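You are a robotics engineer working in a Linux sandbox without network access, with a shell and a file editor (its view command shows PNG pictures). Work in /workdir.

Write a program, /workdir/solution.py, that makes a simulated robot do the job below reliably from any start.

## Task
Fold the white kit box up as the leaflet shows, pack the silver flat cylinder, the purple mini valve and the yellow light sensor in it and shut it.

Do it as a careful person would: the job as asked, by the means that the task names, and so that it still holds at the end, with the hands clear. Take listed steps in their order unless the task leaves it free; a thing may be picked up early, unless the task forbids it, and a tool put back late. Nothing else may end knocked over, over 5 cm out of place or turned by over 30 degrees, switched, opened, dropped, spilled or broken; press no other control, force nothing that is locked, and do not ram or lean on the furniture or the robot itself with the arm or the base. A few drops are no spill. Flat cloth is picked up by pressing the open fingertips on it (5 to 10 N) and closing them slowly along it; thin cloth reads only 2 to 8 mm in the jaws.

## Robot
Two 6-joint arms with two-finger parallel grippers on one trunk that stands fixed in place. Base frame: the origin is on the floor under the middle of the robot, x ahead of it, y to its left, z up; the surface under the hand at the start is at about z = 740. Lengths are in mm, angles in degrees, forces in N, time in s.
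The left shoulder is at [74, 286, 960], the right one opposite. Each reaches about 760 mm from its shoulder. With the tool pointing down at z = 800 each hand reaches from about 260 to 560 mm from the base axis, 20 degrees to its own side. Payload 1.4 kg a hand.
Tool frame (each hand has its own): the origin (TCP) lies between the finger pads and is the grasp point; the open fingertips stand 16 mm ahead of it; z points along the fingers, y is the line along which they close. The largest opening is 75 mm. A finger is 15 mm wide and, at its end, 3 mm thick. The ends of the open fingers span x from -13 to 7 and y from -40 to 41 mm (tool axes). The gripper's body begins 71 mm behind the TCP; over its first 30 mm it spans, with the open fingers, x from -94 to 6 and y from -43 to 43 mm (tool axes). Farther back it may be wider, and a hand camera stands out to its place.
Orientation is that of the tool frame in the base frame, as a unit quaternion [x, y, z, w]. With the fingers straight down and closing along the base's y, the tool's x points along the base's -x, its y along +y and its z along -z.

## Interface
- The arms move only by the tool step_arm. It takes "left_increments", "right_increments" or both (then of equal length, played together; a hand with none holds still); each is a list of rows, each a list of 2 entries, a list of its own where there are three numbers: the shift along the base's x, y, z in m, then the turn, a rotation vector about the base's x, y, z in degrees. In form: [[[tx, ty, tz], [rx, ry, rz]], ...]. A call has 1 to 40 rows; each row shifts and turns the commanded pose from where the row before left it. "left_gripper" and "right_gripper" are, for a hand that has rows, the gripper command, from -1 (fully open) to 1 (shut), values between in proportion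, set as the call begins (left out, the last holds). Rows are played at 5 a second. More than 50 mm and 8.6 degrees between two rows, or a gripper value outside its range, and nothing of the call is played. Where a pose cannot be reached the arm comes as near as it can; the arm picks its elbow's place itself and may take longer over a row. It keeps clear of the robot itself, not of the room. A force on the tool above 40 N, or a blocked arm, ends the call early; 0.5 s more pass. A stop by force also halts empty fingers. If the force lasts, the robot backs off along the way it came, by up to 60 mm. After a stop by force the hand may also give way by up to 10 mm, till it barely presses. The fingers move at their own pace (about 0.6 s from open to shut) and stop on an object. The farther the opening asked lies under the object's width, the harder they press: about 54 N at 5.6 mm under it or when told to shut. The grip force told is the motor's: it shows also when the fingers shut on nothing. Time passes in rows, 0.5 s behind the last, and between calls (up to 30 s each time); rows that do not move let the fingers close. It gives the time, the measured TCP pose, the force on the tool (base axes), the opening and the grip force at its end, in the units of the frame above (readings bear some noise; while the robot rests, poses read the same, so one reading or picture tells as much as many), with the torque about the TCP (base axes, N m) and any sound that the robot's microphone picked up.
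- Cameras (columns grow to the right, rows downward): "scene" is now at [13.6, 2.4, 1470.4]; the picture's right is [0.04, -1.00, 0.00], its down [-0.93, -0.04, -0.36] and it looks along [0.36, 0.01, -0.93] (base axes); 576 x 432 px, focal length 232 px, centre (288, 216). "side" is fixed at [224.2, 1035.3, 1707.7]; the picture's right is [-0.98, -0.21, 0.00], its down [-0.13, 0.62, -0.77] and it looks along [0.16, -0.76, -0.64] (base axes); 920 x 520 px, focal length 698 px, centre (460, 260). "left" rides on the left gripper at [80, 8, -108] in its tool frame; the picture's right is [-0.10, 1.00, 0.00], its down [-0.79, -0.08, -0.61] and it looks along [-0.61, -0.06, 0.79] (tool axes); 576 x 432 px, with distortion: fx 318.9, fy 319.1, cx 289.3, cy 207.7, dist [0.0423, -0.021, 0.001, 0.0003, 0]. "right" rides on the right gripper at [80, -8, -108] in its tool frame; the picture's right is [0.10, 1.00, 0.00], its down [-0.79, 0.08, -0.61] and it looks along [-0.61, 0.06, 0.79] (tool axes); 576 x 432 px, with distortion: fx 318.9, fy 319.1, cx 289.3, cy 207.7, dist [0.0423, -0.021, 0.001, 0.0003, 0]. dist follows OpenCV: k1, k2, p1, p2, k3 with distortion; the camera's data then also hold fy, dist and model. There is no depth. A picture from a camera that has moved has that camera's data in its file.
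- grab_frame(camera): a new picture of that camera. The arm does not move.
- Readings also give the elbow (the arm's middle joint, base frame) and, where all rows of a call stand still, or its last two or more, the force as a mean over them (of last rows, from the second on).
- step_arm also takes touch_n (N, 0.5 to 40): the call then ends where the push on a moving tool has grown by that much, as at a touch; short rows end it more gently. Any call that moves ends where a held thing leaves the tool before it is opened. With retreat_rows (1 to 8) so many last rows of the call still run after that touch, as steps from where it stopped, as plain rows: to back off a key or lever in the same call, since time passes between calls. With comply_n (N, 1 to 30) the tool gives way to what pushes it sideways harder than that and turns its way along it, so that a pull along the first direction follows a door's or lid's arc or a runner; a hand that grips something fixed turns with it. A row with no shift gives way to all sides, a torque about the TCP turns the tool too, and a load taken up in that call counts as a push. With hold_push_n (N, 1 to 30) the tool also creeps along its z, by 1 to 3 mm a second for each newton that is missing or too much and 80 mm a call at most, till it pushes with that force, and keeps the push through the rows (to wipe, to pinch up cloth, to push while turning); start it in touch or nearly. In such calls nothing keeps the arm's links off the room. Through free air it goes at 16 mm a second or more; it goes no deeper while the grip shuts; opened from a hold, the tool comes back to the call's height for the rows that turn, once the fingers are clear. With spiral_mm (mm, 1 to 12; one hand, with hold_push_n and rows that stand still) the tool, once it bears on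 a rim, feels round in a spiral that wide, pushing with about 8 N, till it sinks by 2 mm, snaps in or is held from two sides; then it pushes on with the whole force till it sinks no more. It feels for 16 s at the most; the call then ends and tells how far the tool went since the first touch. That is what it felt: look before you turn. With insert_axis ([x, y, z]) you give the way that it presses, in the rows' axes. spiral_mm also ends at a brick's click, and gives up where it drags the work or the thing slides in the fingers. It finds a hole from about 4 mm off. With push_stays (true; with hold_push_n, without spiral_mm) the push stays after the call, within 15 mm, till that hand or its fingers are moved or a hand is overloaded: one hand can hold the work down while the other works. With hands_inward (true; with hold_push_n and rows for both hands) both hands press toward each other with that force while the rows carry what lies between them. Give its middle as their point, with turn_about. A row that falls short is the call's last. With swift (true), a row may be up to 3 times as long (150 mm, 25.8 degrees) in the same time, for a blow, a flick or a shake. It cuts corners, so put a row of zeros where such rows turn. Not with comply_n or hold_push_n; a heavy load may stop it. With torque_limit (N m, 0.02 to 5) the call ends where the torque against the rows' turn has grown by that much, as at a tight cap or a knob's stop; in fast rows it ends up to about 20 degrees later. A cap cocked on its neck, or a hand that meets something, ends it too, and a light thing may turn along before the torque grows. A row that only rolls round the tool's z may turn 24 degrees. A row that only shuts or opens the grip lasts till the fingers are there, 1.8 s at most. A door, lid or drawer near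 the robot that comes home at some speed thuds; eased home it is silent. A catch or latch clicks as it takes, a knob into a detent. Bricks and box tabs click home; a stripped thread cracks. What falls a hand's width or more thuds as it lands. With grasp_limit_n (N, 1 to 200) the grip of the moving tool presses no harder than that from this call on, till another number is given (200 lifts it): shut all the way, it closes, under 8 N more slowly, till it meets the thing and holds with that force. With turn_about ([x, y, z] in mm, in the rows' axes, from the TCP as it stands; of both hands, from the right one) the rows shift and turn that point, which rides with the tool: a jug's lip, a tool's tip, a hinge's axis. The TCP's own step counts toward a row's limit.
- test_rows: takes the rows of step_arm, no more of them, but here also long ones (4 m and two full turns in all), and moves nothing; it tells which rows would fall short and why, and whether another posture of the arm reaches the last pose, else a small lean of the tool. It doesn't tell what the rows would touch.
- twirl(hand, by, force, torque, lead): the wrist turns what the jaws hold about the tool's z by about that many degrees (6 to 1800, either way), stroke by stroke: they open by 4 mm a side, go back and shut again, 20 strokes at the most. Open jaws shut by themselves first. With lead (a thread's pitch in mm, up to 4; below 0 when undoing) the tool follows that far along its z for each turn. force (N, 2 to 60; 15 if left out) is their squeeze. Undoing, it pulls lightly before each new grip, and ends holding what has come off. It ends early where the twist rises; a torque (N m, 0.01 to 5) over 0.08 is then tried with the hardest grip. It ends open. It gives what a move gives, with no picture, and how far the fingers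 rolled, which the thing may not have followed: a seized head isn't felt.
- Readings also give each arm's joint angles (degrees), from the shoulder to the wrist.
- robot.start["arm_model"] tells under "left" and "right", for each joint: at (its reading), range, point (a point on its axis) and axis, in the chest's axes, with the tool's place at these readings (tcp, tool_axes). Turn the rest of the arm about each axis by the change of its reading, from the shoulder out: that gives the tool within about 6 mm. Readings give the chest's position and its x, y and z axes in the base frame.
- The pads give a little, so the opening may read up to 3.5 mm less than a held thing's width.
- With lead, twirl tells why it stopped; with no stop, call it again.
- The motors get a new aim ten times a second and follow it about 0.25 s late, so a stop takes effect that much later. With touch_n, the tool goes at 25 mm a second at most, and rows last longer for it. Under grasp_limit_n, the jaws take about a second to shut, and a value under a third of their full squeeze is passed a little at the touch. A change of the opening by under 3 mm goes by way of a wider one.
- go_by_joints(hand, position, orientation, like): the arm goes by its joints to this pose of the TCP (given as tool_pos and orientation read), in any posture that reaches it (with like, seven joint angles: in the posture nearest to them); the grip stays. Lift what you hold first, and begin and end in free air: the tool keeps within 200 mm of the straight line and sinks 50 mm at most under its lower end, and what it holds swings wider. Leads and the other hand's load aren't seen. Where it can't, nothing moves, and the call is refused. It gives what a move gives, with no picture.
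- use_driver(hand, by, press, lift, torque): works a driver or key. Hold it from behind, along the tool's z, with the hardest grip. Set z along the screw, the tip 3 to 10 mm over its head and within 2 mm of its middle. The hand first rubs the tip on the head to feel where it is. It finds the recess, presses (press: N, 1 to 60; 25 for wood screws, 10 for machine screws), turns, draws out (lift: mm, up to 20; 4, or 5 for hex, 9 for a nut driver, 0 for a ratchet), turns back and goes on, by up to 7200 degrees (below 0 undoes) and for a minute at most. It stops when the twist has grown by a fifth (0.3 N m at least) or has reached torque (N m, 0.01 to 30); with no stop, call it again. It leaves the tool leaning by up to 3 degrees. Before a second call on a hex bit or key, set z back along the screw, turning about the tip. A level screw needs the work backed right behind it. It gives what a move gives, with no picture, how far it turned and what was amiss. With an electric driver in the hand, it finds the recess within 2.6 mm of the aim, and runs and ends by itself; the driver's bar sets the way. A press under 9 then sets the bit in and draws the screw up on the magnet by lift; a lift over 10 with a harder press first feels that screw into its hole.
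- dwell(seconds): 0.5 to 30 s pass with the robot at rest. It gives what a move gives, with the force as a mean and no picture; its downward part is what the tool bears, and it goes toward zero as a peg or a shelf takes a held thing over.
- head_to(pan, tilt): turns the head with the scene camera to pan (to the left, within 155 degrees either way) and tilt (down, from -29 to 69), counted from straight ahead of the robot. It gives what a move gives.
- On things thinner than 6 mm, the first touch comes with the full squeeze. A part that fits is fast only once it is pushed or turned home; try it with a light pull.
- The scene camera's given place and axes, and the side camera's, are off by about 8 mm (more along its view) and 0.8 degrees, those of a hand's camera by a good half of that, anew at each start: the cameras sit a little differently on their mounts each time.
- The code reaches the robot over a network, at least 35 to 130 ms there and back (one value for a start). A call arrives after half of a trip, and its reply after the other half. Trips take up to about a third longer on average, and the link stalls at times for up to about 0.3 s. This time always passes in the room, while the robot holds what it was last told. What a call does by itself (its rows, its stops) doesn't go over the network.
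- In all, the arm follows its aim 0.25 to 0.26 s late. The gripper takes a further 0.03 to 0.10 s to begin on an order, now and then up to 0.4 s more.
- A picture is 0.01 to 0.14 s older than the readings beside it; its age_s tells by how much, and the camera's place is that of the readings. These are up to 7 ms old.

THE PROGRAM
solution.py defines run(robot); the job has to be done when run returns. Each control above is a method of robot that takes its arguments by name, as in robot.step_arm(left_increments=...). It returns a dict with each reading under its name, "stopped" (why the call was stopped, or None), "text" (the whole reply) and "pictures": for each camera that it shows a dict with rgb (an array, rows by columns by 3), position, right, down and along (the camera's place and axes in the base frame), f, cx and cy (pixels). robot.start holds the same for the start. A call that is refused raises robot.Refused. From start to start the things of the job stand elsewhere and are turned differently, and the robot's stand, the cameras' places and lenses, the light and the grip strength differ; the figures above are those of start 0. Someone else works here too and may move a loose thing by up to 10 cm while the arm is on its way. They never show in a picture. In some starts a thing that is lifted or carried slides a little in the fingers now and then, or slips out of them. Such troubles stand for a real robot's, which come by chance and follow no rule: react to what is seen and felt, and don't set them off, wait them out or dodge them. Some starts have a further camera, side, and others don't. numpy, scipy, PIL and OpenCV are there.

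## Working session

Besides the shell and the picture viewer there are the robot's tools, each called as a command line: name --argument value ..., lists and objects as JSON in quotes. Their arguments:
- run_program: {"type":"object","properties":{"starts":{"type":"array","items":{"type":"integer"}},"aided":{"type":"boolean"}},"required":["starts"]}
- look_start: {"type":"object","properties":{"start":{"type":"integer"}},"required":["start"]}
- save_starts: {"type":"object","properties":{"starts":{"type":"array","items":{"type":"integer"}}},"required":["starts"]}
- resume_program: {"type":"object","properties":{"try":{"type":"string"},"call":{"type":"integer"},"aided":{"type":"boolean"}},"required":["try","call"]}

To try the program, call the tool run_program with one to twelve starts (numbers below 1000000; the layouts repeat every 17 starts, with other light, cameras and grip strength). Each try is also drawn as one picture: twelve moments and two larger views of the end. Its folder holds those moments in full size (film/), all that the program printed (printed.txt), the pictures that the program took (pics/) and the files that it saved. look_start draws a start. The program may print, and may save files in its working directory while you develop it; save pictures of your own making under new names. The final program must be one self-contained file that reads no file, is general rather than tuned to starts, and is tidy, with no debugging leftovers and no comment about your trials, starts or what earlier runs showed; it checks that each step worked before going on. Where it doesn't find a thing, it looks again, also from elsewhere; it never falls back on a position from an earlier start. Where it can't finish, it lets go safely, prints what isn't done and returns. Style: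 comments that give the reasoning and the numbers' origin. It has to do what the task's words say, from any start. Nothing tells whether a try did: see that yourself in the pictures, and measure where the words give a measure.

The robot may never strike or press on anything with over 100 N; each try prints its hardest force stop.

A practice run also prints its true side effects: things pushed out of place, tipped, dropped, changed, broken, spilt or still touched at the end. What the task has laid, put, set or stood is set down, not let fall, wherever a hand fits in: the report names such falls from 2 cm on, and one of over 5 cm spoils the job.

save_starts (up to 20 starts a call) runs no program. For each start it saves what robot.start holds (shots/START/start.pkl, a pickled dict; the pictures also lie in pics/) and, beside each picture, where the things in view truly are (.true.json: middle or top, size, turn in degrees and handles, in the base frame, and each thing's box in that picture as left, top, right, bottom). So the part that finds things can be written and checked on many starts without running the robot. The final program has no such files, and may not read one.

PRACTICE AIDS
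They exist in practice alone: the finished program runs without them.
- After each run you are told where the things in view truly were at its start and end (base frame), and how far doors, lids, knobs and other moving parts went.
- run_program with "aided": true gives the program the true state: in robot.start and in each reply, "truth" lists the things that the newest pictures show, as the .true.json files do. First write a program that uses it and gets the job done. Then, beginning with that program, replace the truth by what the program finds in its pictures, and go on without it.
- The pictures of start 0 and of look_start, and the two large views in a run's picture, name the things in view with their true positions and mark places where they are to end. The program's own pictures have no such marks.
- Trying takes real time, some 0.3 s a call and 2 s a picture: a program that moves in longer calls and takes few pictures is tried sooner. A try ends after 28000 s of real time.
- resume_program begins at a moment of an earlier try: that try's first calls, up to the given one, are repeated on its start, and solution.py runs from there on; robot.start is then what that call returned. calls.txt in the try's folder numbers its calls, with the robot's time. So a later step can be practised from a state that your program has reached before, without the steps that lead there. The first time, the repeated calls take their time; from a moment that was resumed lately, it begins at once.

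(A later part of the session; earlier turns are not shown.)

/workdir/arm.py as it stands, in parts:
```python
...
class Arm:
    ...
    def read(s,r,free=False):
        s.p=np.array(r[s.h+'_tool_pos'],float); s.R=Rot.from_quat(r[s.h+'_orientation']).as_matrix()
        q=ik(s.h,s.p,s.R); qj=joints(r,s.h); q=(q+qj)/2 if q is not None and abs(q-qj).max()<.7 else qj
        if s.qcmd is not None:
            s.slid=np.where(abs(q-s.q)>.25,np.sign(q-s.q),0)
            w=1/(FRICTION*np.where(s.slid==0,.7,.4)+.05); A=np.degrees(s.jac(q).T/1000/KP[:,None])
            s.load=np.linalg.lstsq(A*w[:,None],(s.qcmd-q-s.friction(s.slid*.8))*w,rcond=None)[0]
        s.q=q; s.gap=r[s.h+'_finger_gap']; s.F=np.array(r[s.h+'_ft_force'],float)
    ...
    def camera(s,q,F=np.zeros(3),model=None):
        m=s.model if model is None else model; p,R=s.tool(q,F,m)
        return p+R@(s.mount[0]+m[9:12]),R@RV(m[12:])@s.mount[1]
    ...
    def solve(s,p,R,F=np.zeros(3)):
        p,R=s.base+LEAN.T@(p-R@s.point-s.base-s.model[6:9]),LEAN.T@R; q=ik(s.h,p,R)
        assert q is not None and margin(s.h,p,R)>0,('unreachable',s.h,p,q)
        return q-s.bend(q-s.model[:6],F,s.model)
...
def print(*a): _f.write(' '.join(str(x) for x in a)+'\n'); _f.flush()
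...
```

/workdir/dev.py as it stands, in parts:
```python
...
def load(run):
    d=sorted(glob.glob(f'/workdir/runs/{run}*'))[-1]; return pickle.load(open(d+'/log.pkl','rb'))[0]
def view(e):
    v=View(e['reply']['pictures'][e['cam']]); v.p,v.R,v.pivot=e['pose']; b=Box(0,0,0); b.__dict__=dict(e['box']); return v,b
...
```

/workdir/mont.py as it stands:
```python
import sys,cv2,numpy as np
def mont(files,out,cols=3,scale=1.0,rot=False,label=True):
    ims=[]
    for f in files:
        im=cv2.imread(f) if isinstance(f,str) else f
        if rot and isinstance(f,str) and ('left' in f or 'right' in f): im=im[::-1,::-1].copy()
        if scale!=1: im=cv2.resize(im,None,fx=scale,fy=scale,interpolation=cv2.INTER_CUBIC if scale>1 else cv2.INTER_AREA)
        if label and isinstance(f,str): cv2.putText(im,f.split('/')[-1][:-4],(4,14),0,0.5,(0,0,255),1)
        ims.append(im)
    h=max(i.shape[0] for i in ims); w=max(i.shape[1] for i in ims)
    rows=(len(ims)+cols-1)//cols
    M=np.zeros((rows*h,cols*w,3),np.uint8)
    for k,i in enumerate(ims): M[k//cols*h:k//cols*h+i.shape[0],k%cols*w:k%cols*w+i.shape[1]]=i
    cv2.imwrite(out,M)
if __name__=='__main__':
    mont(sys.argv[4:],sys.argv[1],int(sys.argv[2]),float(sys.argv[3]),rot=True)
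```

```bash
mkdir -p /workdir/src && cd /workdir
cat > src/1_geometry.py <<'E'
"""Fold the white kit box from its flat blank, pack three parts in it and shut it.

The arms are soft and read their pose some degrees wrong, so the program first calibrates them on
the blank, whose outline is known. It slides the blank to where both hands reach it well and
follows the leaflet: sides, ears, front wall, inner wall, back wall and lid, wings and flap; then
it packs and shuts. One hand pins the card while the other folds. Card springs back by about half,
so a crease that has to stay is folded well past its place and held there. Each step is checked
with a camera, the jaws or the microphone, and is begun anew if it has not worked.

Units are mm, degrees and N. A pose is a place p and a matrix R whose columns are the axes.
"""
import copy

import cv2
import numpy as np
from scipy.ndimage import label, map_coordinates, minimum_filter1d
from scipy.optimize import least_squares
from scipy.spatial.transform import Rotation

TABLE = 740.0                       # height of the table top
SIDE = {'left': 1, 'right': -1}     # sign of y on each hand's side
OTHER = {'left': 'right', 'right': 'left'}
UP = np.array([0.0, 0.0, 1.0])
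ZERO = np.zeros(3)


class Setback(Exception):
    """A move was stopped or something was not seen: the step has to be begun anew."""


class Unfinished(Exception):
    """A step has failed at every attempt."""


# ---------------------------------------------------------------------------------------------
# Rotations and the arms' kinematics
# ---------------------------------------------------------------------------------------------

def rotation(vector):
    return cv2.Rodrigues(np.radians(np.asarray(vector, float)))[0]


def rotation_vector(R):
    return np.degrees(Rotation.from_matrix(R).as_rotvec())


def rot_x(angle):
    return rotation([angle, 0, 0])


def rot_y(angle):
    return rotation([0, angle, 0])


def rot_z(angle):
    return rotation([0, 0, angle])


def sin(angle):
    return np.sin(np.radians(angle))


def cos(angle):
    return np.cos(np.radians(angle))


def heading(vector):
    return np.degrees(np.arctan2(vector[1], vector[0]))


def wrap(angle, period=360):
    return (angle + period / 2) % period - period / 2


def length(vector):
    return np.linalg.norm(vector, axis=-1)


DOWN = np.diag([-1.0, 1.0, -1.0])   # fingers straight down, closing along y
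TIP = 16.0                          # the fingertips stand this far ahead of the TCP


def tool(toward, tilt=0, roll=0):
    """Tool axes with the fingers leaning by tilt toward a heading; the camera trails at roll 0."""
    return rot_z(toward) @ rot_y(-tilt) @ DOWN @ rot_z(roll)


# Links and joint ranges are those of robot.start["arm_model"], without its third joint, which
# never moves. The elbow is kept from its last 20 degrees, where the arm is all but straight.
JOINT_RANGE = np.array([[-148, 173], [-88, 118], [20, 175], [-88, 88], [2, 178], [-118, 118]])


def shoulder(hand):
    return np.array([60.0, 300.0 * SIDE[hand], 960.0])


def forward(hand, q):
    """The TCP's place, its axes and the Jacobian (mm and radians) at joint angles q."""
    s = SIDE[hand]
    chain = (([0, 0, -s], q[0], [20, 0, 0]), ([0, 1, 0], q[1], [0, 0, 264]),
             ([0, 1, 0], q[2] - 90, [245, 0, 60]), ([0, 1, 0], q[3], [74, 0, 0]),
             ([0, 0, s], q[4] - 90, [0, 0, 0]), ([-s, 0, 0], q[5], [166.3, 0, -44]))
    p, R, axes, pivots = shoulder(hand), np.eye(3), [], []
    for axis, angle, link in chain:
        axes.append(R @ axis)
        pivots.append(p)
        R = R @ rotation(np.array(axis) * angle)
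        p = p + R @ link
    jacobian = np.vstack([np.cross(axes, p - np.array(pivots)).T, np.transpose(axes)])
    return p, R @ [[0, 0, 1], [0, 1, 0], [-1, 0, 0]], jacobian


def inverse(hand, p, R):
    """Joint angles for a pose of the TCP, elbow up; None beyond the arm's reach."""
    s, x, z = SIDE[hand], R[:, 0], R[:, 2]
    wrist = p - 44 * x - 166.3 * z - shoulder(hand)
    out = rot_z(heading(wrist))[:, 0]
    pitch = np.degrees(np.arctan2(-z[2], z @ out))
    yaw = np.degrees(np.arcsin(np.clip(z @ np.cross(UP, out), -1, 1)))
    r, h = wrist @ out - 20 - 74 * cos(pitch), wrist[2] + 74 * sin(pitch)
    upper, fore, span = 264.0, np.hypot(245, 60), np.hypot(r, h)
    if not upper - fore < span < upper + fore:
        return None
    elbow = np.degrees(np.arccos((upper**2 + fore**2 - span**2) / (2 * upper * fore)))
    rise = heading([r, h]) + np.degrees(np.arccos((upper**2 + span**2 - fore**2)
                                                  / (2 * upper * span)))
    slope = rise - 180 + elbow - heading([245, 60])
    unrolled = -(out * sin(pitch) + UP * cos(pitch))
    roll = heading([unrolled @ x, np.cross(unrolled, x) @ z])
    return np.array([-s * heading(wrist), 90 - rise, rise - slope, pitch + slope,
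                     90 + s * yaw, -s * roll])


def joint_room(hand, tip, R):
    """Degrees left to the nearest joint limit with the fingertips at tip; negative out of reach."""
    q = inverse(hand, tip - TIP * R[:, 2], R)
    return -99.0 if q is None else min((q - JOINT_RANGE[:, 0]).min(), (JOINT_RANGE[:, 1] - q).min())


def hand_points(gap):
    """Points 13 mm apart or less on the hand's outside, in tool axes, without the fingers' ends.

    A finger is a triangular plate that is straight on the camera's side and thickens toward its
    root; its measures are from the hand camera's pictures, the body's from the task's text.
    """
    points = []
    for z in np.arange(-8, -70, -12):
        back = np.interp(-z, [1, 22, 39, 49, 54], [-20, -40, -60, -80, -105])
        outer = gap / 2 + np.interp(-z, [0, 20, 38, 54], [8, 15, 22, 30])
        points += [(x, y, z) for x in np.linspace(back, 6.5, int(-back / 13) + 3)
                   for y in (-outer, -gap / 2, gap / 2, outer)]
    points += [(x, y, z) for x in np.linspace(-94, 6, 9) for y in np.linspace(-43, 43, 8)
               for z in (-71, -86, -101)]
    points += [(-44 + 32 * cos(a), 32 * sin(a), z) for a in range(0, 360, 24)
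               for z in range(-113, -200, -13)]
    points += [(x, y, z) for x in (20, 33, 46, 59, 70, 80, 91, 102) for y in (-24, -12, 0, 12, 24)
               for z in ((-98, -110, -120, -130) if x >= 70 else (-120,))]
    return np.array(points, float)


E
cat > src/2_box.py <<'E'
# ---------------------------------------------------------------------------------------------
# The box: flat panels on hinges
# ---------------------------------------------------------------------------------------------
# The box's axes start in the middle of its floor: v runs toward the lid and u across, away from
# the robot. Names with + lie at +u. The outline was measured in hand-camera pictures of the blank.

CARD = 3.0      # the card's thickness; the hinges lie in its middle plane


def make_panels():
    """name: (parent, outline in the flat blank, a point on the hinge, direction away from it)"""
    def both(half):
        return half + [(-u, v) for u, v in half[::-1]]

    panels = {
        'base': (None, both([(91.5, -81.5), (91.5, 81.5)]), (0, 0), (0, 1)),
        'back': ('base', both([(92, 81.5), (92, 129.7)]), (0, 81.5), (0, 1)),
        'lid': ('back', both([(87.8, 129.7), (87.8, 282.5)]), (0, 129.7), (0, 1)),
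        'flap': ('lid', both([(83, 282.5), (71, 323.5)]), (0, 282.5), (0, 1)),
        'front': ('base', both([(92.3, -129.6), (92.3, -81.5)]), (0, -81.5), (0, -1)),
        'top': ('front', both([(88, -136.3), (88, -129.6)]), (0, -129.6), (0, -1)),
        'inner': ('top', both([(28, -182.8), (30, -185.8), (60, -185.8), (62, -182.8),
                               (86, -182.8), (88, -136.3)]), (0, -136.3), (0, -1))}
    side = [(91.5, -78.2), (140, -78.2), (140, 78.2), (91.5, 78.2)]
    front_ear = [(95, -138.7), (128, -138.7), (138, -118.7), (138, -78.2), (95, -78.2)]
    back_ear = [(95, 78.2), (138, 78.2), (138, 113.7), (128, 134.1), (95, 134.1)]
    wing = [(87, 136.2), (96.4, 138.3), (107, 146.7), (118, 161.7), (127.6, 180.4),
            (127.6, 261.4), (87, 277.5)]
    for s in (1, -1):
        for kind, parent, outline, hinge, way in (
                ('side', 'base', side, (91.5 * s, 0), (s, 0)),
                ('front ear', named('side', s), front_ear, (0, -78.2), (0, -1)),
                ('back ear', named('side', s), back_ear, (0, 78.2), (0, 1)),
                ('wing', 'lid', wing, (87 * s, 0), (s, 0))):
            panels[named(kind, s)] = (parent, [(s * u, v) for u, v in outline][::s], hinge, way)
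    return panels


def named(kind, s):
    return kind + ('+' if s > 0 else '-')


PANELS = make_panels()
NAMES = list(PANELS)


def make_rim():
    """Points every 4 mm round each panel and both slots, on both faces of the card.

    Returns their places, their outward directions, their faces (+-1), their panels' numbers and
    the numbers of the panels beyond (-1 where the card is cut).
    """
    loops = [(name, PANELS[name][1]) for name in NAMES]
    loops += [('base', [(u, -73.2), (u + 36, -73.2), (u + 36, -77.7), (u, -77.7)])
              for u in (27, -63)]
    rows = []
    for name, loop in loops:
        loop = np.array(loop, float)
        for a, b in zip(loop, np.roll(loop, -1, 0)):
            size = length(b - a)
            if size < 6:
                continue
            out = np.array([b[1] - a[1], a[0] - b[0]]) / size
            for t in np.linspace(2.5 / size, 1 - 2.5 / size, max(2, int(size / 4))):
                x = a + t * (b - a)
                beyond = [i for i, other in enumerate(NAMES) if other != name and cv2.pointPolygonTest(
                    np.float32(PANELS[other][1]), tuple(x + 1.2 * out), False) > 0] + [-1]
                rows += [(*x, face * CARD / 2, *out, 0, face, NAMES.index(name), beyond[0])
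                         for face in (1, -1)]
    rows = np.array(rows)
    return rows[:, :3], rows[:, 3:6], rows[:, 6], rows[:, 7].astype(int), rows[:, 8].astype(int)


def make_hull(outline):
    """The outward normals and offsets of an outline's convex hull."""
    corners = cv2.convexHull(np.float32(outline))[:, 0]
    sides = np.roll(corners, -1, 0) - corners
    normals = np.c_[sides[:, 1], -sides[:, 0]] / length(sides)[:, None]
    return normals, (normals * corners).sum(1)


RIM_AT, RIM_OUT, RIM_FACE, RIM_PANEL, RIM_BEYOND = make_rim()
HULLS = [make_hull(PANELS[name][1]) for name in NAMES]


class Box:
    """Where the box lies and how far each hinge is folded up (0 is flat)."""

    def __init__(self, x, y, yaw, angle=None):
        self.p, self.R = np.array([x, y, TABLE + CARD / 2]), rot_z(yaw)
        self.angle = dict(angle or dict.fromkeys(NAMES, 0.0))

    @property
    def place(self):
        return np.array([self.p[0], self.p[1], heading(self.R[:, 0])])

    def bent(self, angles):
        box = copy.copy(self)
        box.angle = {**self.angle, **angles}
        return box

    def moved(self, change, pivot, hinges=()):
        """Shifted by change[:3], turned by change[3:6] about pivot, and bent by the rest."""
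        box = self.bent({name: self.angle[name] + a for name, a in zip(hinges, change[6:])})
        turn = rotation(change[3:6])
        box.p, box.R = pivot + turn @ (self.p - pivot) + change[:3], turn @ self.R
        return box

    def frames(self):
        """For each panel, the R and p that take points of the flat blank to the room."""
        frames = {None: (self.R, self.p)}
        for name, (parent, _, (u, v), (du, dv)) in PANELS.items():
            R, p = frames[parent]
            turned = R @ rotation(np.array([dv, -du, 0]) * self.angle[name])
            frames[name] = (turned, p + (R - turned) @ [u, v, 0])
        return tuple(np.array([frames[name][k] for name in NAMES]) for k in (0, 1))

    def spot(self, name, point):
        """Where a point of the flat blank is now, and its panel's axes."""
        R, p = (each[NAMES.index(name)] for each in self.frames())
        return p + R @ point, R

    def rim(self, numbers):
        R, p = (each[RIM_PANEL[numbers]] for each in self.frames())
        return np.einsum('nij,nj->ni', R, RIM_AT[numbers]) + p

    def outlines(self):
        return [np.c_[PANELS[name][1], np.zeros(len(PANELS[name][1]))] @ R.T + p
                for name, R, p in zip(NAMES, *self.frames())]

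    def distance(self, points):
        """About how near the points come to the card."""
        nearest = np.inf
        for R, p, (normals, offsets) in zip(*self.frames(), HULLS):
            local = (points - p) @ R
            beside = np.maximum((local[:, :2] @ normals.T - offsets).max(1), 0)
            nearest = min(nearest, np.hypot(beside, local[:, 2]).min())
        return nearest - CARD / 2

    def at(self, point, R=DOWN, force=ZERO):
        """A way point given in the box's axes, with its height counted from the table."""
        return self.p + self.R @ (point - UP * CARD / 2), self.R @ R, self.R @ force

    def local(self, p):
        return (p - self.p) @ self.R + UP * CARD / 2


E
cat > src/3_vision.py <<'E'
# ---------------------------------------------------------------------------------------------
# Pictures
# ---------------------------------------------------------------------------------------------

# name: (colour class, length, width and height of the part's body, without rod or plug)
PARTS = {'purple mini valve': ('purple', (70, 25, 18)),
         'yellow light sensor': ('yellow', (50, 32, 18)),
         'silver flat cylinder': ('grey', (50, 36, 19))}


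class View:
    """One picture with its camera."""

    def __init__(self, picture):
        self.p = np.array(picture['position'], float)
        u, _, vt = np.linalg.svd(np.transpose([picture[k] for k in ('right', 'down', 'along')]))
        self.R = u @ vt
        self.pivot = self.p         # the point about which the camera's axes are uncertain
        self.focal = np.array([picture['f'], picture.get('fy', picture['f'])], float)
        self.centre = np.array([picture['cx'], picture['cy']], float)
        self.distortion = np.array(picture.get('dist', np.zeros(5)), float)
        rgb = cv2.GaussianBlur(np.float32(picture['rgb']), (0, 0), 0.7)
        self.light = rgb.max(2)
        # Blue less some red is high on the card and low on wood and on the card's brown cuts.
        self.white = rgb[..., 2] - 0.45 * rgb[..., 0]
        # The grippers and the robot's plate are broad black patches; a cut edge is a thin one.
        black = np.uint8(self.light < 0.36 * np.percentile(self.light, 95))
        broad = cv2.morphologyEx(black, cv2.MORPH_OPEN, np.ones((9, 9), np.uint8))
        self.hidden = cv2.dilate(broad, np.ones((7, 7), np.uint8)) > 0
        self.colour = self.classify(np.log(rgb + 4))

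    @staticmethod
    def classify(log_rgb):
        """Colour classes, from log ratios to the table's wood, which takes out light and cast.

        Against the wood, blue over green reads +0.27 on card and metal, +0.7 on the valve and
        -1.0 on the sensor; the card is 0.24 brighter.
        """
        red, green, blue = np.moveaxis(log_rgb, 2, 0)
        red, blue = red - green, blue - green
        wood = (abs(red - 0.15) < 0.12) & (abs(blue + 0.36) < 0.17) & (green > 4.2)
        if wood.sum() > 500:
            red, green, blue = (each - np.median(each[wood]) for each in (red, green, blue))
        else:
            red, green, blue = red - 0.13, green - 5.1, blue + 0.32
        purple = (blue > 0.48) & (red > -0.08)
        neutral = (blue > 0.13) & ~purple
        return {'wood': (abs(blue + 0.03) < 0.16) & (abs(red) < 0.15) & (green > -0.8),
                'yellow': blue < -0.45, 'purple': purple,
                'card': neutral & (green > -0.2), 'grey': neutral & (green <= -0.2),
                'black': green < -0.8}

    def project(self, points):
        X = (points - self.p) @ self.R
        depth = np.maximum(X[..., 2], 1e-3)
        x, y = X[..., 0] / depth, X[..., 1] / depth
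        r = np.minimum(x * x + y * y, 2.5)
        k1, k2, p1, p2, k3 = self.distortion
        radial = 1 + r * (k1 + r * (k2 + r * k3))
        return self.centre + self.focal * np.stack(
            [x * radial + 2 * p1 * x * y + p2 * (r + 2 * x * x),
             y * radial + p1 * (r + 2 * y * y) + 2 * p2 * x * y], -1)

    def on_table(self, image, xs, ys):
        """The image as it falls on the table top: rows are xs, columns ys."""
        x, y = np.meshgrid(xs, ys, indexing='ij')
        pixels = np.float32(np.clip(self.project(np.dstack([x, y, 0 * x + TABLE])), -9, 9999))
        return cv2.remap(np.float32(image), pixels[..., 0], pixels[..., 1], cv2.INTER_LINEAR)

    def search(self, score, solids, centre, reach, yaws, step, allowed=None):
        """Slide a thing's silhouette over the table. Returns the best (x, y, yaw) and its worth.

        solids are sets of points whose hulls make up the thing, about its foot's middle. The
        worth is the score inside the silhouette, less that in a ring round it, per area.
        """
        shadows = []
        for yaw in yaws:
            rays = [solid @ rot_z(yaw).T + [*centre, TABLE] - self.p for solid in solids]
            shadows.append([(self.p + ray * (TABLE - self.p[2]) / ray[:, 2:])[:, :2] - centre
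                            for ray in rays])
        ring = 4 if len(solids) > 1 else int(np.ceil(6 / step))
        half = int(max(abs(s).max() for each in shadows for s in each) / step) + ring + 1
        span = int(reach / step)
        line = step * np.arange(-span - half, span + half + 1)
        field = self.on_table(score, centre[0] + line, centre[1] + line)
        x, y = np.meshgrid(centre[0] + line[half:-half], centre[1] + line[half:-half], indexing='ij')
        barred = 0 if allowed is None else 9 * ~allowed(x, y)
        best = (-np.inf, None)
        for yaw, shadow in zip(yaws, shadows):
            mask = np.zeros((2 * half + 1,) * 2, np.float32)
            for points in shadow:
                corners = np.int32(np.round(16 * (points[:, ::-1] / step + half)))
                cv2.fillConvexPoly(mask, cv2.convexHull(corners), 1, shift=4)
            template = 2 * mask - cv2.dilate(mask, np.ones((2 * ring + 1,) * 2, np.uint8))
            worth = cv2.matchTemplate(field, template, cv2.TM_CCORR) / mask.sum() - barred
            k = np.unravel_index(worth.argmax(), worth.shape)
            if worth[k] > best[0]:
                best = (worth[k], np.array([x[k], y[k], yaw]))
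        return best[1], best[0]

    def find_box(self, angles, centre, reach, yaws):
        """The box, bent as given, from its silhouette on the wood; None if it isn't there."""
        solids = [points - UP * TABLE for points in Box(0, 0, 0, angles).outlines()]
        score = 1.0 * (self.colour['card'] | self.colour['grey']) - self.colour['wood']
        place, worth = self.search(score * ~self.hidden, solids, centre, reach, yaws, 4)
        if worth < 0.6:
            return None
        fit = self.fit(Box(*place, angles), (6, 4, 3), [10, 10, 0.01, 0.01, 0.01, 4], own_pivot=True)
        return Box(*fit.box.place, angles)

    def find_part(self, name, centre, reach, allowed=None, floor=0):
        """(x, y, yaw) of a part's body within reach of centre; None if it isn't there."""
        colour, size = PARTS[name]
        c = self.colour
        others = [c[k] for k in ('wood', 'yellow', 'purple') if k != colour]
        # The cylinder has a black label and the valve a black coil.
        score = 1.0 * c[colour] - np.any(others, 0) + 0.6 * (colour != 'yellow') * c['black']
        score = np.where(c['card'], 0.0 if floor == 0 else -0.5, score)
        solid = np.array([(x * size[0] / 2, y * size[1] / 2, floor + z * size[2])
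                          for x in (-1, 1) for y in (-1, 1) for z in (0, 1)])
        # Its own colour picks the part out; the whole silhouette then gives its place.
        rough, worth = self.search(score + 2 * c[colour] * (colour != 'grey'), [solid], centre, reach,
                                   range(0, 180, 15), 3, allowed)
        if worth < (0.45 if colour == 'grey' else 1.0):
            return None
        return self.search(score, [solid], rough[:2], 18, rough[2] + np.arange(-24, 25, 3), 1)[0]

    def visible_rim(self, box):
        """The rim points that this camera should see: numbers, pixels and outward normals."""
        R, p = box.frames()
        points = box.rim(np.arange(len(RIM_AT)))
        rays = (self.p - points) / length(self.p - points)[:, None]
        facing = (R[RIM_PANEL, :, 2] * rays).sum(1) * RIM_FACE
        beyond = (R[RIM_BEYOND, :, 2] * rays).sum(1) * RIM_FACE
        pixels = self.project(points)
        inside = ((pixels > 3) & (pixels < np.array(self.light.shape[::-1]) - 4)).all(1)
        # A crease shows as an edge only where the panel beyond it is turned away.
        seen = np.nonzero((facing > 0.12) & ((RIM_BEYOND < 0) | (beyond < 0)) & inside
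                          & ((points - self.p) @ self.R[:, 2] > 40))[0]
        seen = seen[~self.hidden[tuple(np.int32(pixels[seen, ::-1].T + 0.5))]]
        for i, (normals, offsets) in enumerate(HULLS):
            a, b = (self.p - p[i]) @ R[i], (points[seen] - p[i]) @ R[i]
            crosses = (b[:, 2] * a[2] < 0) & (RIM_PANEL[seen] != i)
            share = b[:, 2] / np.where(crosses, b[:, 2] - a[2], 1)
            hit = b[:, :2] + (a[:2] - b[:, :2]) * share[:, None]
            seen = seen[~(crosses & ((hit @ normals.T - offsets).max(1) < 1))]
        axes, points, pixels = R[RIM_PANEL[seen]], points[seen], pixels[seen]
        out = np.einsum('nij,nj->ni', axes, RIM_OUT[seen])
        along = self.project(points + np.cross(axes[:, :, 2], out)) - pixels
        normal = np.c_[along[:, 1], -along[:, 0]] / (length(along)[:, None] + 1e-9)
        return seen, pixels, normal * np.sign(((self.project(points + out) - pixels)
                                               * normal).sum(1))[:, None]

    def match(self, box, reach):
        """For each visible rim point, the place within reach pixels where the white ends."""
        numbers, pixels, normals = self.visible_rim(box)
        steps = np.arange(-reach - 1, reach + 1.01, 0.5)
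        rays = (pixels[:, None] + steps[None, :, None] * normals[:, None])[..., ::-1].T
        white = map_coordinates(self.white, rays, order=1, cval=np.nan).T
        drop = np.nan_to_num(white[:, :-4] - white[:, 4:])
        drop[map_coordinates(self.hidden, rays, order=0).T[:, 2:-2]] = 0
        steps = steps[2:-2]
        # Among clear edges the nearest is taken rather than the strongest.
        merit = np.minimum(drop, 45 + drop / 10) * (1 - 0.3 * (steps / reach)**2)
        k = np.clip(merit.argmax(1), 1, len(steps) - 2)
        a, b, c = (drop[np.arange(len(k)), k + d] for d in (-1, 0, 1))
        offset = steps[k] + 0.5 * np.clip(0.5 * (a - c) / np.minimum(a - 2 * b + c, -1e-6), -1, 1)
        found = b > 12
        return numbers[found], (pixels + offset[:, None] * normals)[found], normals[found], numbers

    def fit(self, box, reaches, doubt, hinges=(), own_pivot=False):
        """Move and bend the box until its rim lies on the picture's edges.

        doubt holds the expected errors of the shift, the turn and each hinge.
        """
        pivot = box.p if own_pivot else self.pivot
        change = np.zeros(6 + len(hinges))
        weight = prior = np.diag(1 / np.square(doubt))
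        hits = sought = np.zeros(0, int)
        for reach in reaches:
            numbers, pixels, normals, sought = self.match(box.moved(change, pivot, hinges), reach)
            if len(numbers) < 8:
                break

            def misses(trial):
                shown = self.project(box.moved(trial, pivot, hinges).rim(numbers))
                return ((shown - pixels) * normals).sum(1)

            miss, step = misses(change), np.zeros(len(change))
            slope = np.transpose([(misses(change + d) - miss) * 20 for d in np.eye(len(change)) / 20])
            for _ in range(6):      # least squares, reweighted against false matches
                trust = 0.25 / (max(0.5, reach / 5)**2 + (miss + slope @ step)**2)
                weight = slope.T @ (trust[:, None] * slope) + prior
                step = -np.linalg.solve(weight, slope.T @ (trust * miss) + prior @ change)
            change = change + step
            hits = numbers[abs(miss + slope @ step) < 1.2]
        return Fit(box.moved(change, pivot, hinges), np.linalg.inv(weight), hits, sought)


class Fit:
    """A box fitted to a picture, with the numbers of the rim points sought and found."""

    def __init__(self, box, covariance, hits, sought):
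        self.box, self.covariance, self.hits, self.sought = box, covariance, hits, sought
        self.share = len(hits) / max(len(sought), 1)
        self.support = len(hits) - 0.35 * len(sought)


class Table:
    """What the scene camera shows of the table: its near edge, bare wood and what stands behind."""
    XS, YS = np.arange(120, 1000, 4.0), np.arange(-800, 800, 4.0)

    def __init__(self, view, box):
        wood = view.on_table(view.colour['wood'], self.XS, self.YS) > 0.5
        card = np.zeros(wood.shape, np.uint8)
        for outline in box.outlines():
            corners = (outline[:, 1::-1] - [self.YS[0], self.XS[0]]) / 4
            cv2.fillConvexPoly(card, cv2.convexHull(np.int32(corners + 0.5)), 1)
        # Whatever is smaller than 90 mm one way is a loose part, and the table goes on under it.
        top = cv2.morphologyEx(np.uint8(wood) | card, cv2.MORPH_OPEN, np.ones((3, 3), np.uint8))
        top = cv2.morphologyEx(top, cv2.MORPH_CLOSE, np.ones((15, 15), np.uint8))
        pieces = label(top)[0]
        self.top = pieces == np.bincount(pieces[card > 0]).argmax()
        first = self.top.argmax(0)
        # Where the robot's plate hides the near edge this is the plate's rim, which errs safe.
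        self.edge = np.median(self.XS[first[self.top.any(0) & (abs(self.YS) < 420)]])
        start = np.searchsorted(self.XS, self.edge + 40)
        ends = np.argmin(np.vstack([self.top[start:], np.zeros(len(self.YS), bool)]), 0)
        self.far = minimum_filter1d(np.where(ends > 10, self.XS[start + ends - 1], 999), 5)
        self.inland = 4 * cv2.distanceTransform(np.uint8(self.top), cv2.DIST_L2, 5)

    def inside(self, x, y):
        """How far inside the free table top a place lies."""
        return map_coordinates(self.inland, [(np.atleast_1d(x) - self.XS[0]) / 4,
                                             (np.atleast_1d(y) - self.YS[0]) / 4], order=1)

    def clearance(self, points):
        """How near the points come to the leaflet, which leans back 27 degrees, or to the plate.

        The robot's plate reaches to x = 160 between z = 816 and 866; the robot refuses to bring a
        hand nearer to it than about 20 mm.
        """
        x, y, z = points.T
        leaflet = (np.interp(y, self.YS, self.far) + 0.45 * (z - TABLE) - x).min()
        plate = np.hypot(np.maximum(x - 160, 0), np.maximum(abs(z - 841) - 25, 0))
        return min(leaflet, np.hypot(plate, np.maximum(abs(y) - 435, 0)).min() - 20)


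E
cat > dv.py <<'E'
import glob,sys,pickle,time
for _f in sorted(glob.glob('/workdir/src/[1-3]*.py')): exec(compile(open(_f).read(),_f,'exec'))
np.set_printoptions(precision=1,suppress=True,linewidth=200)
from mont import mont
E
cat > t.py <<'E'
from dv import *
ims=[]
for s in [0,1,3,4,5,6,7,8,11,12,14,15]:
    L=pickle.load(open(f'runs/054_start{s}/log.pkl','rb'))[0]; e=L[0]; t0=time.time(); v=View(e['reply']['pictures']['scene']); T={t['name']:t for t in e['reply']['truth']}
    b=v.find_box(None,np.array([450,0]),330,range(0,360,4)); k=T['white kit box']; tb=Table(v,b)
    out=[s,'box',b.place-[*k['centre'][:2],k['yaw']],'edge',tb.edge,'far',tb.far[abs(tb.YS)<300].min()]
    f=v.fit(Box(*k['centre'][:2],k['yaw']),(12,8,5,3),[8,8,10,.8,.8,.8]); tr=Box(*k['centre'][:2],k['yaw'])
    Q=tr.R@f.box.R.T; v.p,v.R=tr.p+Q@(v.p-f.box.p),Q@v.R; out+=[len(f.hits),len(f.sought)]; tb=Table(v,tr); out+=[tb.edge,tb.far[abs(tb.YS)<300].min()]
    for n in PARTS:
        p=v.find_part(n,np.array([450,0]),700,lambda x,y:tb.inside(x,y)>5); k=T[n]
        out+=[n[:3],None if p is None else np.r_[rot_z(-k['yaw'])[:2,:2]@(p[:2]-k['centre'][:2]),wrap(p[2]-k['yaw'],180)].round()]
    print(*out,round(time.time()-t0,1))
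    im=np.uint8(np.dstack([v.on_table(v.light,tb.XS,tb.YS)]*3)); im[...,1]=np.where(tb.top,255,im[...,1])
    for y,x in zip(tb.YS,tb.far): cv2.circle(im,(int((y+800)/4),int((x-120)/4)),1,(0,0,255),-1)
    ims.append(im[::-1,::-1].copy())
mont(ims,'v/a.png',4)
E
python3 t.py
```

```text
0 box [-6.4  7.5 -0.1] edge 192.0 far 592.0 491 535 200.0 596.0 pur [-2.  0. -1.] yel [-8.  1.  1.] sil [ -1.  -4. -22.] 0.9
1 box [-0.   8.2 -0.3] edge 192.0 far 588.0 470 518 188.0 592.0 pur [-0. -1. -3.] yel [-5. -2.  3.] sil [ -7.  -1. -15.] 0.9
3 box [ 5.3  6.  -0.8] edge 296.0 far 752.0 468 521 288.0 752.0 pur [-5.  1. -5.] yel [-5. -1.  0.] sil [ -8.  -3. -44.] 0.9
4 box [4.  3.4 0.6] edge 196.0 far 544.0 441 485 192.0 544.0 pur [-0. -2.  2.] yel [-4. -2.  3.] sil [ -7.   2. -23.] 1.0
5 box [4.9 7.5 0.2] edge 252.0 far 692.0 462 535 248.0 688.0 pur [-3. -1.  2.] yel [-7. -1. -8.] sil [ -8.   2. -10.] 1.0
6 box [-6.1 -4.9  0.4] edge 176.0 far 532.0 417 535 188.0 536.0 pur [-1.  0. -2.] yel [-8. -0. -1.] sil [-7. -1. -1.] 1.0
7 box [ 2.1  7.7 -0.8] edge 184.0 far 488.0 366 481 188.0 484.0 pur [-3. -2.  3.] yel [-10.  -2.   4.] sil [-186. -332.  -68.] 0.7
8 box [-1.9 24.4  0.6] edge 248.0 far 680.0 430 535 248.0 688.0 pur [-5. -1.  9.] yel [-8. -1.  9.] sil [ -7.  -4. -34.] 0.9
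11 box [ 4.6 -8.  -0.2] edge 296.0 far 720.0 476 523 292.0 716.0 pur [-1.  0. -2.] yel [-4.  2. -4.] sil [ -3.   4. -23.] 0.8
12 box [ 0.4 -4.   1.3] edge 200.0 far 620.0 397 491 196.0 628.0 pur [-3.  2.  5.] yel [-9.  1. -5.] sil [290. 143. -81.] 0.9
14 box [16.2 13.8 -0.1] edge 208.0 far 548.0 418 517 192.0 528.0 pur [-1.  3. -1.] yel [-8. -2. -3.] sil [ -60. -187.  -60.] 0.9
15 box [ 1.5 26.1  0.1] edge 200.0 far 660.0 466 535 196.0 660.0 pur [-7.  1. -4.] yel [-6.  5. -4.] sil [-6.  2. -4.] 0.9
```

View /workdir/v/a.png

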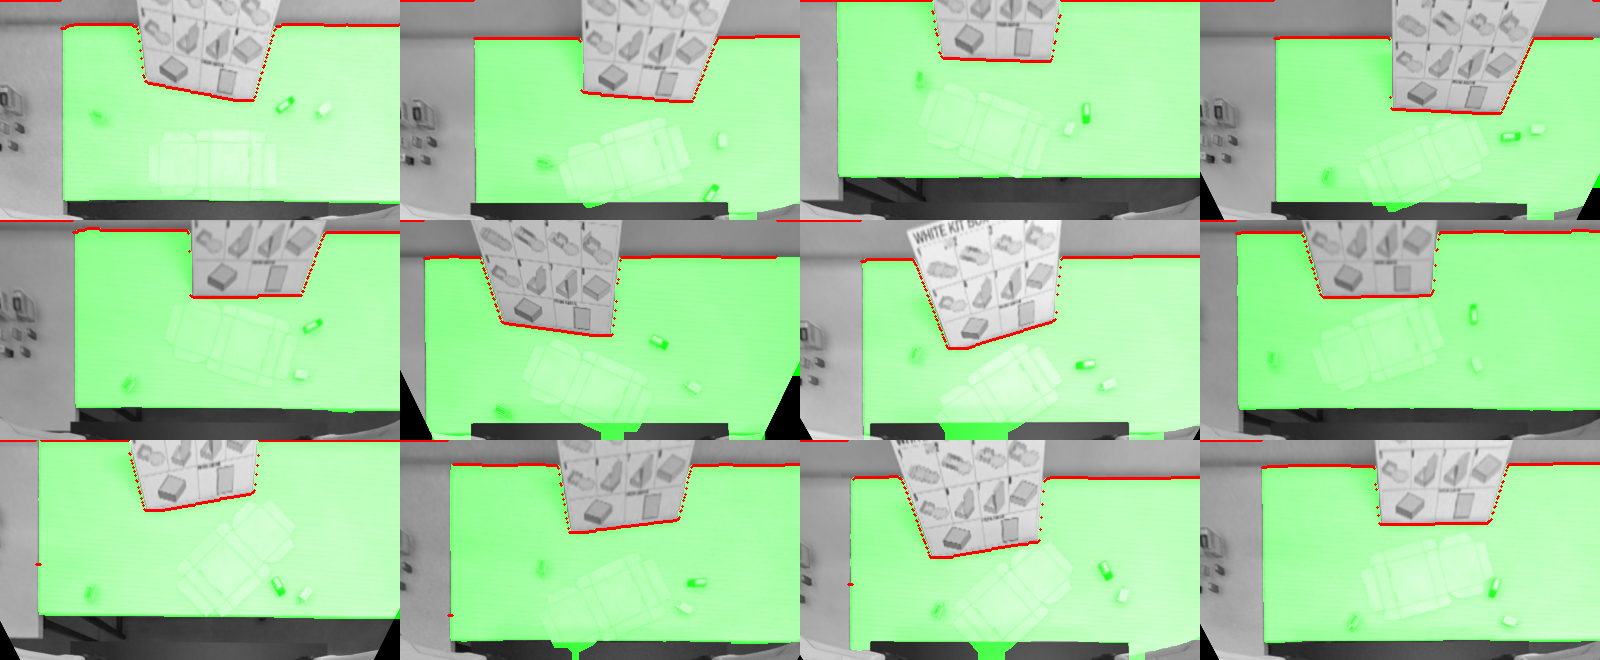

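```bash
cd /workdir && python3 - <<'E'
p='src/3_vision.py'; s=open(p).read()
s=s.replace("""        start = np.searchsorted(self.XS, self.edge + 40)
        ends = np.argmin(np.vstack([self.top[start:], np.zeros(len(self.YS), bool)]), 0)
        self.far = minimum_filter1d(np.where(ends > 10, self.XS[start + ends - 1], 999), 5)
""","""        self.top[self.XS < self.edge] = False
        start = np.searchsorted(self.XS, self.edge + 40)
        ends = np.argmin(np.vstack([self.top[start:], np.zeros(len(self.YS), bool)]), 0)
        far = np.where(ends > 10, self.XS[start + ends - 1], 999)
        self.far = minimum_filter1d(median_filter(far, 15), 5)
""")
s=s.replace("""        score = np.where(c['card'], 0.0 if floor == 0 else -0.5, score)
""","""        # Small white patches are a label or bright metal; broad ones are the box.
        pixels = int(30 * self.focal[0] / length(self.p - [*centre, TABLE])) | 1
        card = cv2.morphologyEx(np.uint8(c['card']), cv2.MORPH_OPEN, np.ones((pixels,) * 2, np.uint8))
        score = np.where(c['card'], np.where(card, -0.3, 0.8 * (colour != 'yellow')), score)
""")
open(p,'w').write(s)
p='src/1_geometry.py'; s=open(p).read()
s=s.replace("map_coordinates, minimum","map_coordinates, median_filter, minimum"); open(p,'w').write(s)
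E
cat > t.py <<'E'
from dv import *
ims=[]
for s in [0,1,3,4,5,6,7,8,11,12,14,15]:
    L=pickle.load(open(f'runs/054_start{s}/log.pkl','rb'))[0]; e=L[0]; v=View(e['reply']['pictures']['scene']); T={t['name']:t for t in e['reply']['truth']}
    k=T['white kit box']; tr=Box(*k['centre'][:2],k['yaw']); f=v.fit(tr,(12,8,5,3),[8,8,10,.8,.8,.8])
    Q=tr.R@f.box.R.T; v.p,v.R=tr.p+Q@(v.p-f.box.p),Q@v.R; tb=Table(v,tr); out=[s]
    err=lambda p,k:None if p is None else np.r_[rot_z(-k['yaw'])[:2,:2]@(p[:2]-k['centre'][:2]),wrap(p[2]-k['yaw'],180)].round().astype(int)
    for n in PARTS: out+=[n[:3],err(v.find_part(n,np.array([450,0]),700,lambda x,y:tb.inside(x,y)>5),T[n])]
    out.append('|')
    for e in L[1:]:
        if e['cam']=='side': continue
        v=View(e['reply']['pictures'][e['cam']]); v.p,v.R,v.pivot=e['pose']; n=e['tag'].rsplit(' ',1)[0]; k={t['name']:t for t in e['reply']['truth']}.get(n,T[n])
        p=v.find_part(n,np.array(k['centre'][:2]),70); out+=[n[0]+e['tag'][-1],err(p,k)]
        if p is not None:
            im=e['reply']['pictures'][e['cam']]['rgb'][...,::-1].copy(); z=PARTS[n][1]
            for h in(0,z[2]): cv2.polylines(im,[np.int32(v.project(np.array([(x*z[0]/2,y*z[1]/2,h) for x,y in((1,1),(1,-1),(-1,-1),(-1,1))])@rot_z(p[2]).T+[*p[:2],740])+.5)],True,(0,255,0),1)
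            x=v.project(np.r_[p[:2],750]); ims.append(cv2.getRectSubPix(im,(160,160),tuple(map(float,x))))
    print(*out)
mont(ims,'v/a.png',12)
E
python3 t.py | sed 's/\[ */[/g; s/  */ /g'
```

```text
0 pur [-2 1 -1] yel [-8 1 1] sil [0 -4 -22] | sr [-14 0 -7] sr [-6 3 -1]
1 pur [0 -2 -3] yel [-5 -2 3] sil [-7 -1 -21] | sr [1 9 -9] sr [0 1 -6] pr [-4 -7 0] pr [2 -3 0] yr [-11 -5 3] yr [-3 -3 3]
3 pur [-6 2 -5] yel [-5 -1 0] sil [-7 -2 19] | sr None sr [9 -9 -5]
4 pur [0 -1 2] yel [-4 -2 3] sil [-6 2 -20] | sr [-8 -11 -2] sr [-8 -4 -5] pr [11 -8 2] pr [0 -9 2] yr [11 -9 0] yr [-1 -8 0]
5 pur [-2 0 2] yel [-7 -1 -8] sil [-6 3 -1] | sr [-9 2 8] sr [-7 3 5] pr [-1 9 -4] pr [4 1 0]
6 pur [-3 2 -2] yel [-8 0 -1] sil [-7 -1 -1] | sr [-15 1 -1] sr [-14 -6 2] pr [-20 5 -2] pr [-16 -5 -2] yr [5 -12 -4] yr [4 3 -1]
7 pur [-4 -3 6] yel [-10 -2 4] sil [-7 1 -38] | sr [-1 1 1] sr [3 0 1] pr [3 14 0] pr [7 8 0] yr [9 10 1] yr [6 3 -2]
8 pur [-5 -2 12] yel [-8 -1 9] sil [-8 -4 -34] | sr [-3 5 -4] sr [-12 0 -9] pr None pr [-7 0 0]
11 pur [-1 2 -2] yel [-4 2 -4] sil [-1 5 -11] | sr [-18 -13 -2] sr [-5 -10 -5] pr [-9 -1 1] pr [-3 -4 -2] yr [-13 0 -1] yr [-11 1 -1]
12 pur [-4 0 5] yel [-9 1 -5] sil [-9 -3 -30] | sr [-20 4 -3] sr [-11 2 0] pr [-1 7 -1] pr [7 3 -1] yr [-11 6 -2] yr [-13 2 -2]
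14 pur [-3 4 -4] yel [-8 -2 -3] sil [-5 3 -12] | sr [12 -8 -3] sr [5 -9 -3] pr [1 -13 -1] pr [2 -8 -1] yr [-18 13 -3] yr [-12 11 -3]
15 pur [-7 1 -4] yel [-6 5 -4] sil [-8 2 -4] | sr [-3 -5 -4] sr [-14 -5 -4] pr [7 4 -4] pr [5 5 -1] yr [-6 -7 -4] yr [-12 -6 -4]
```

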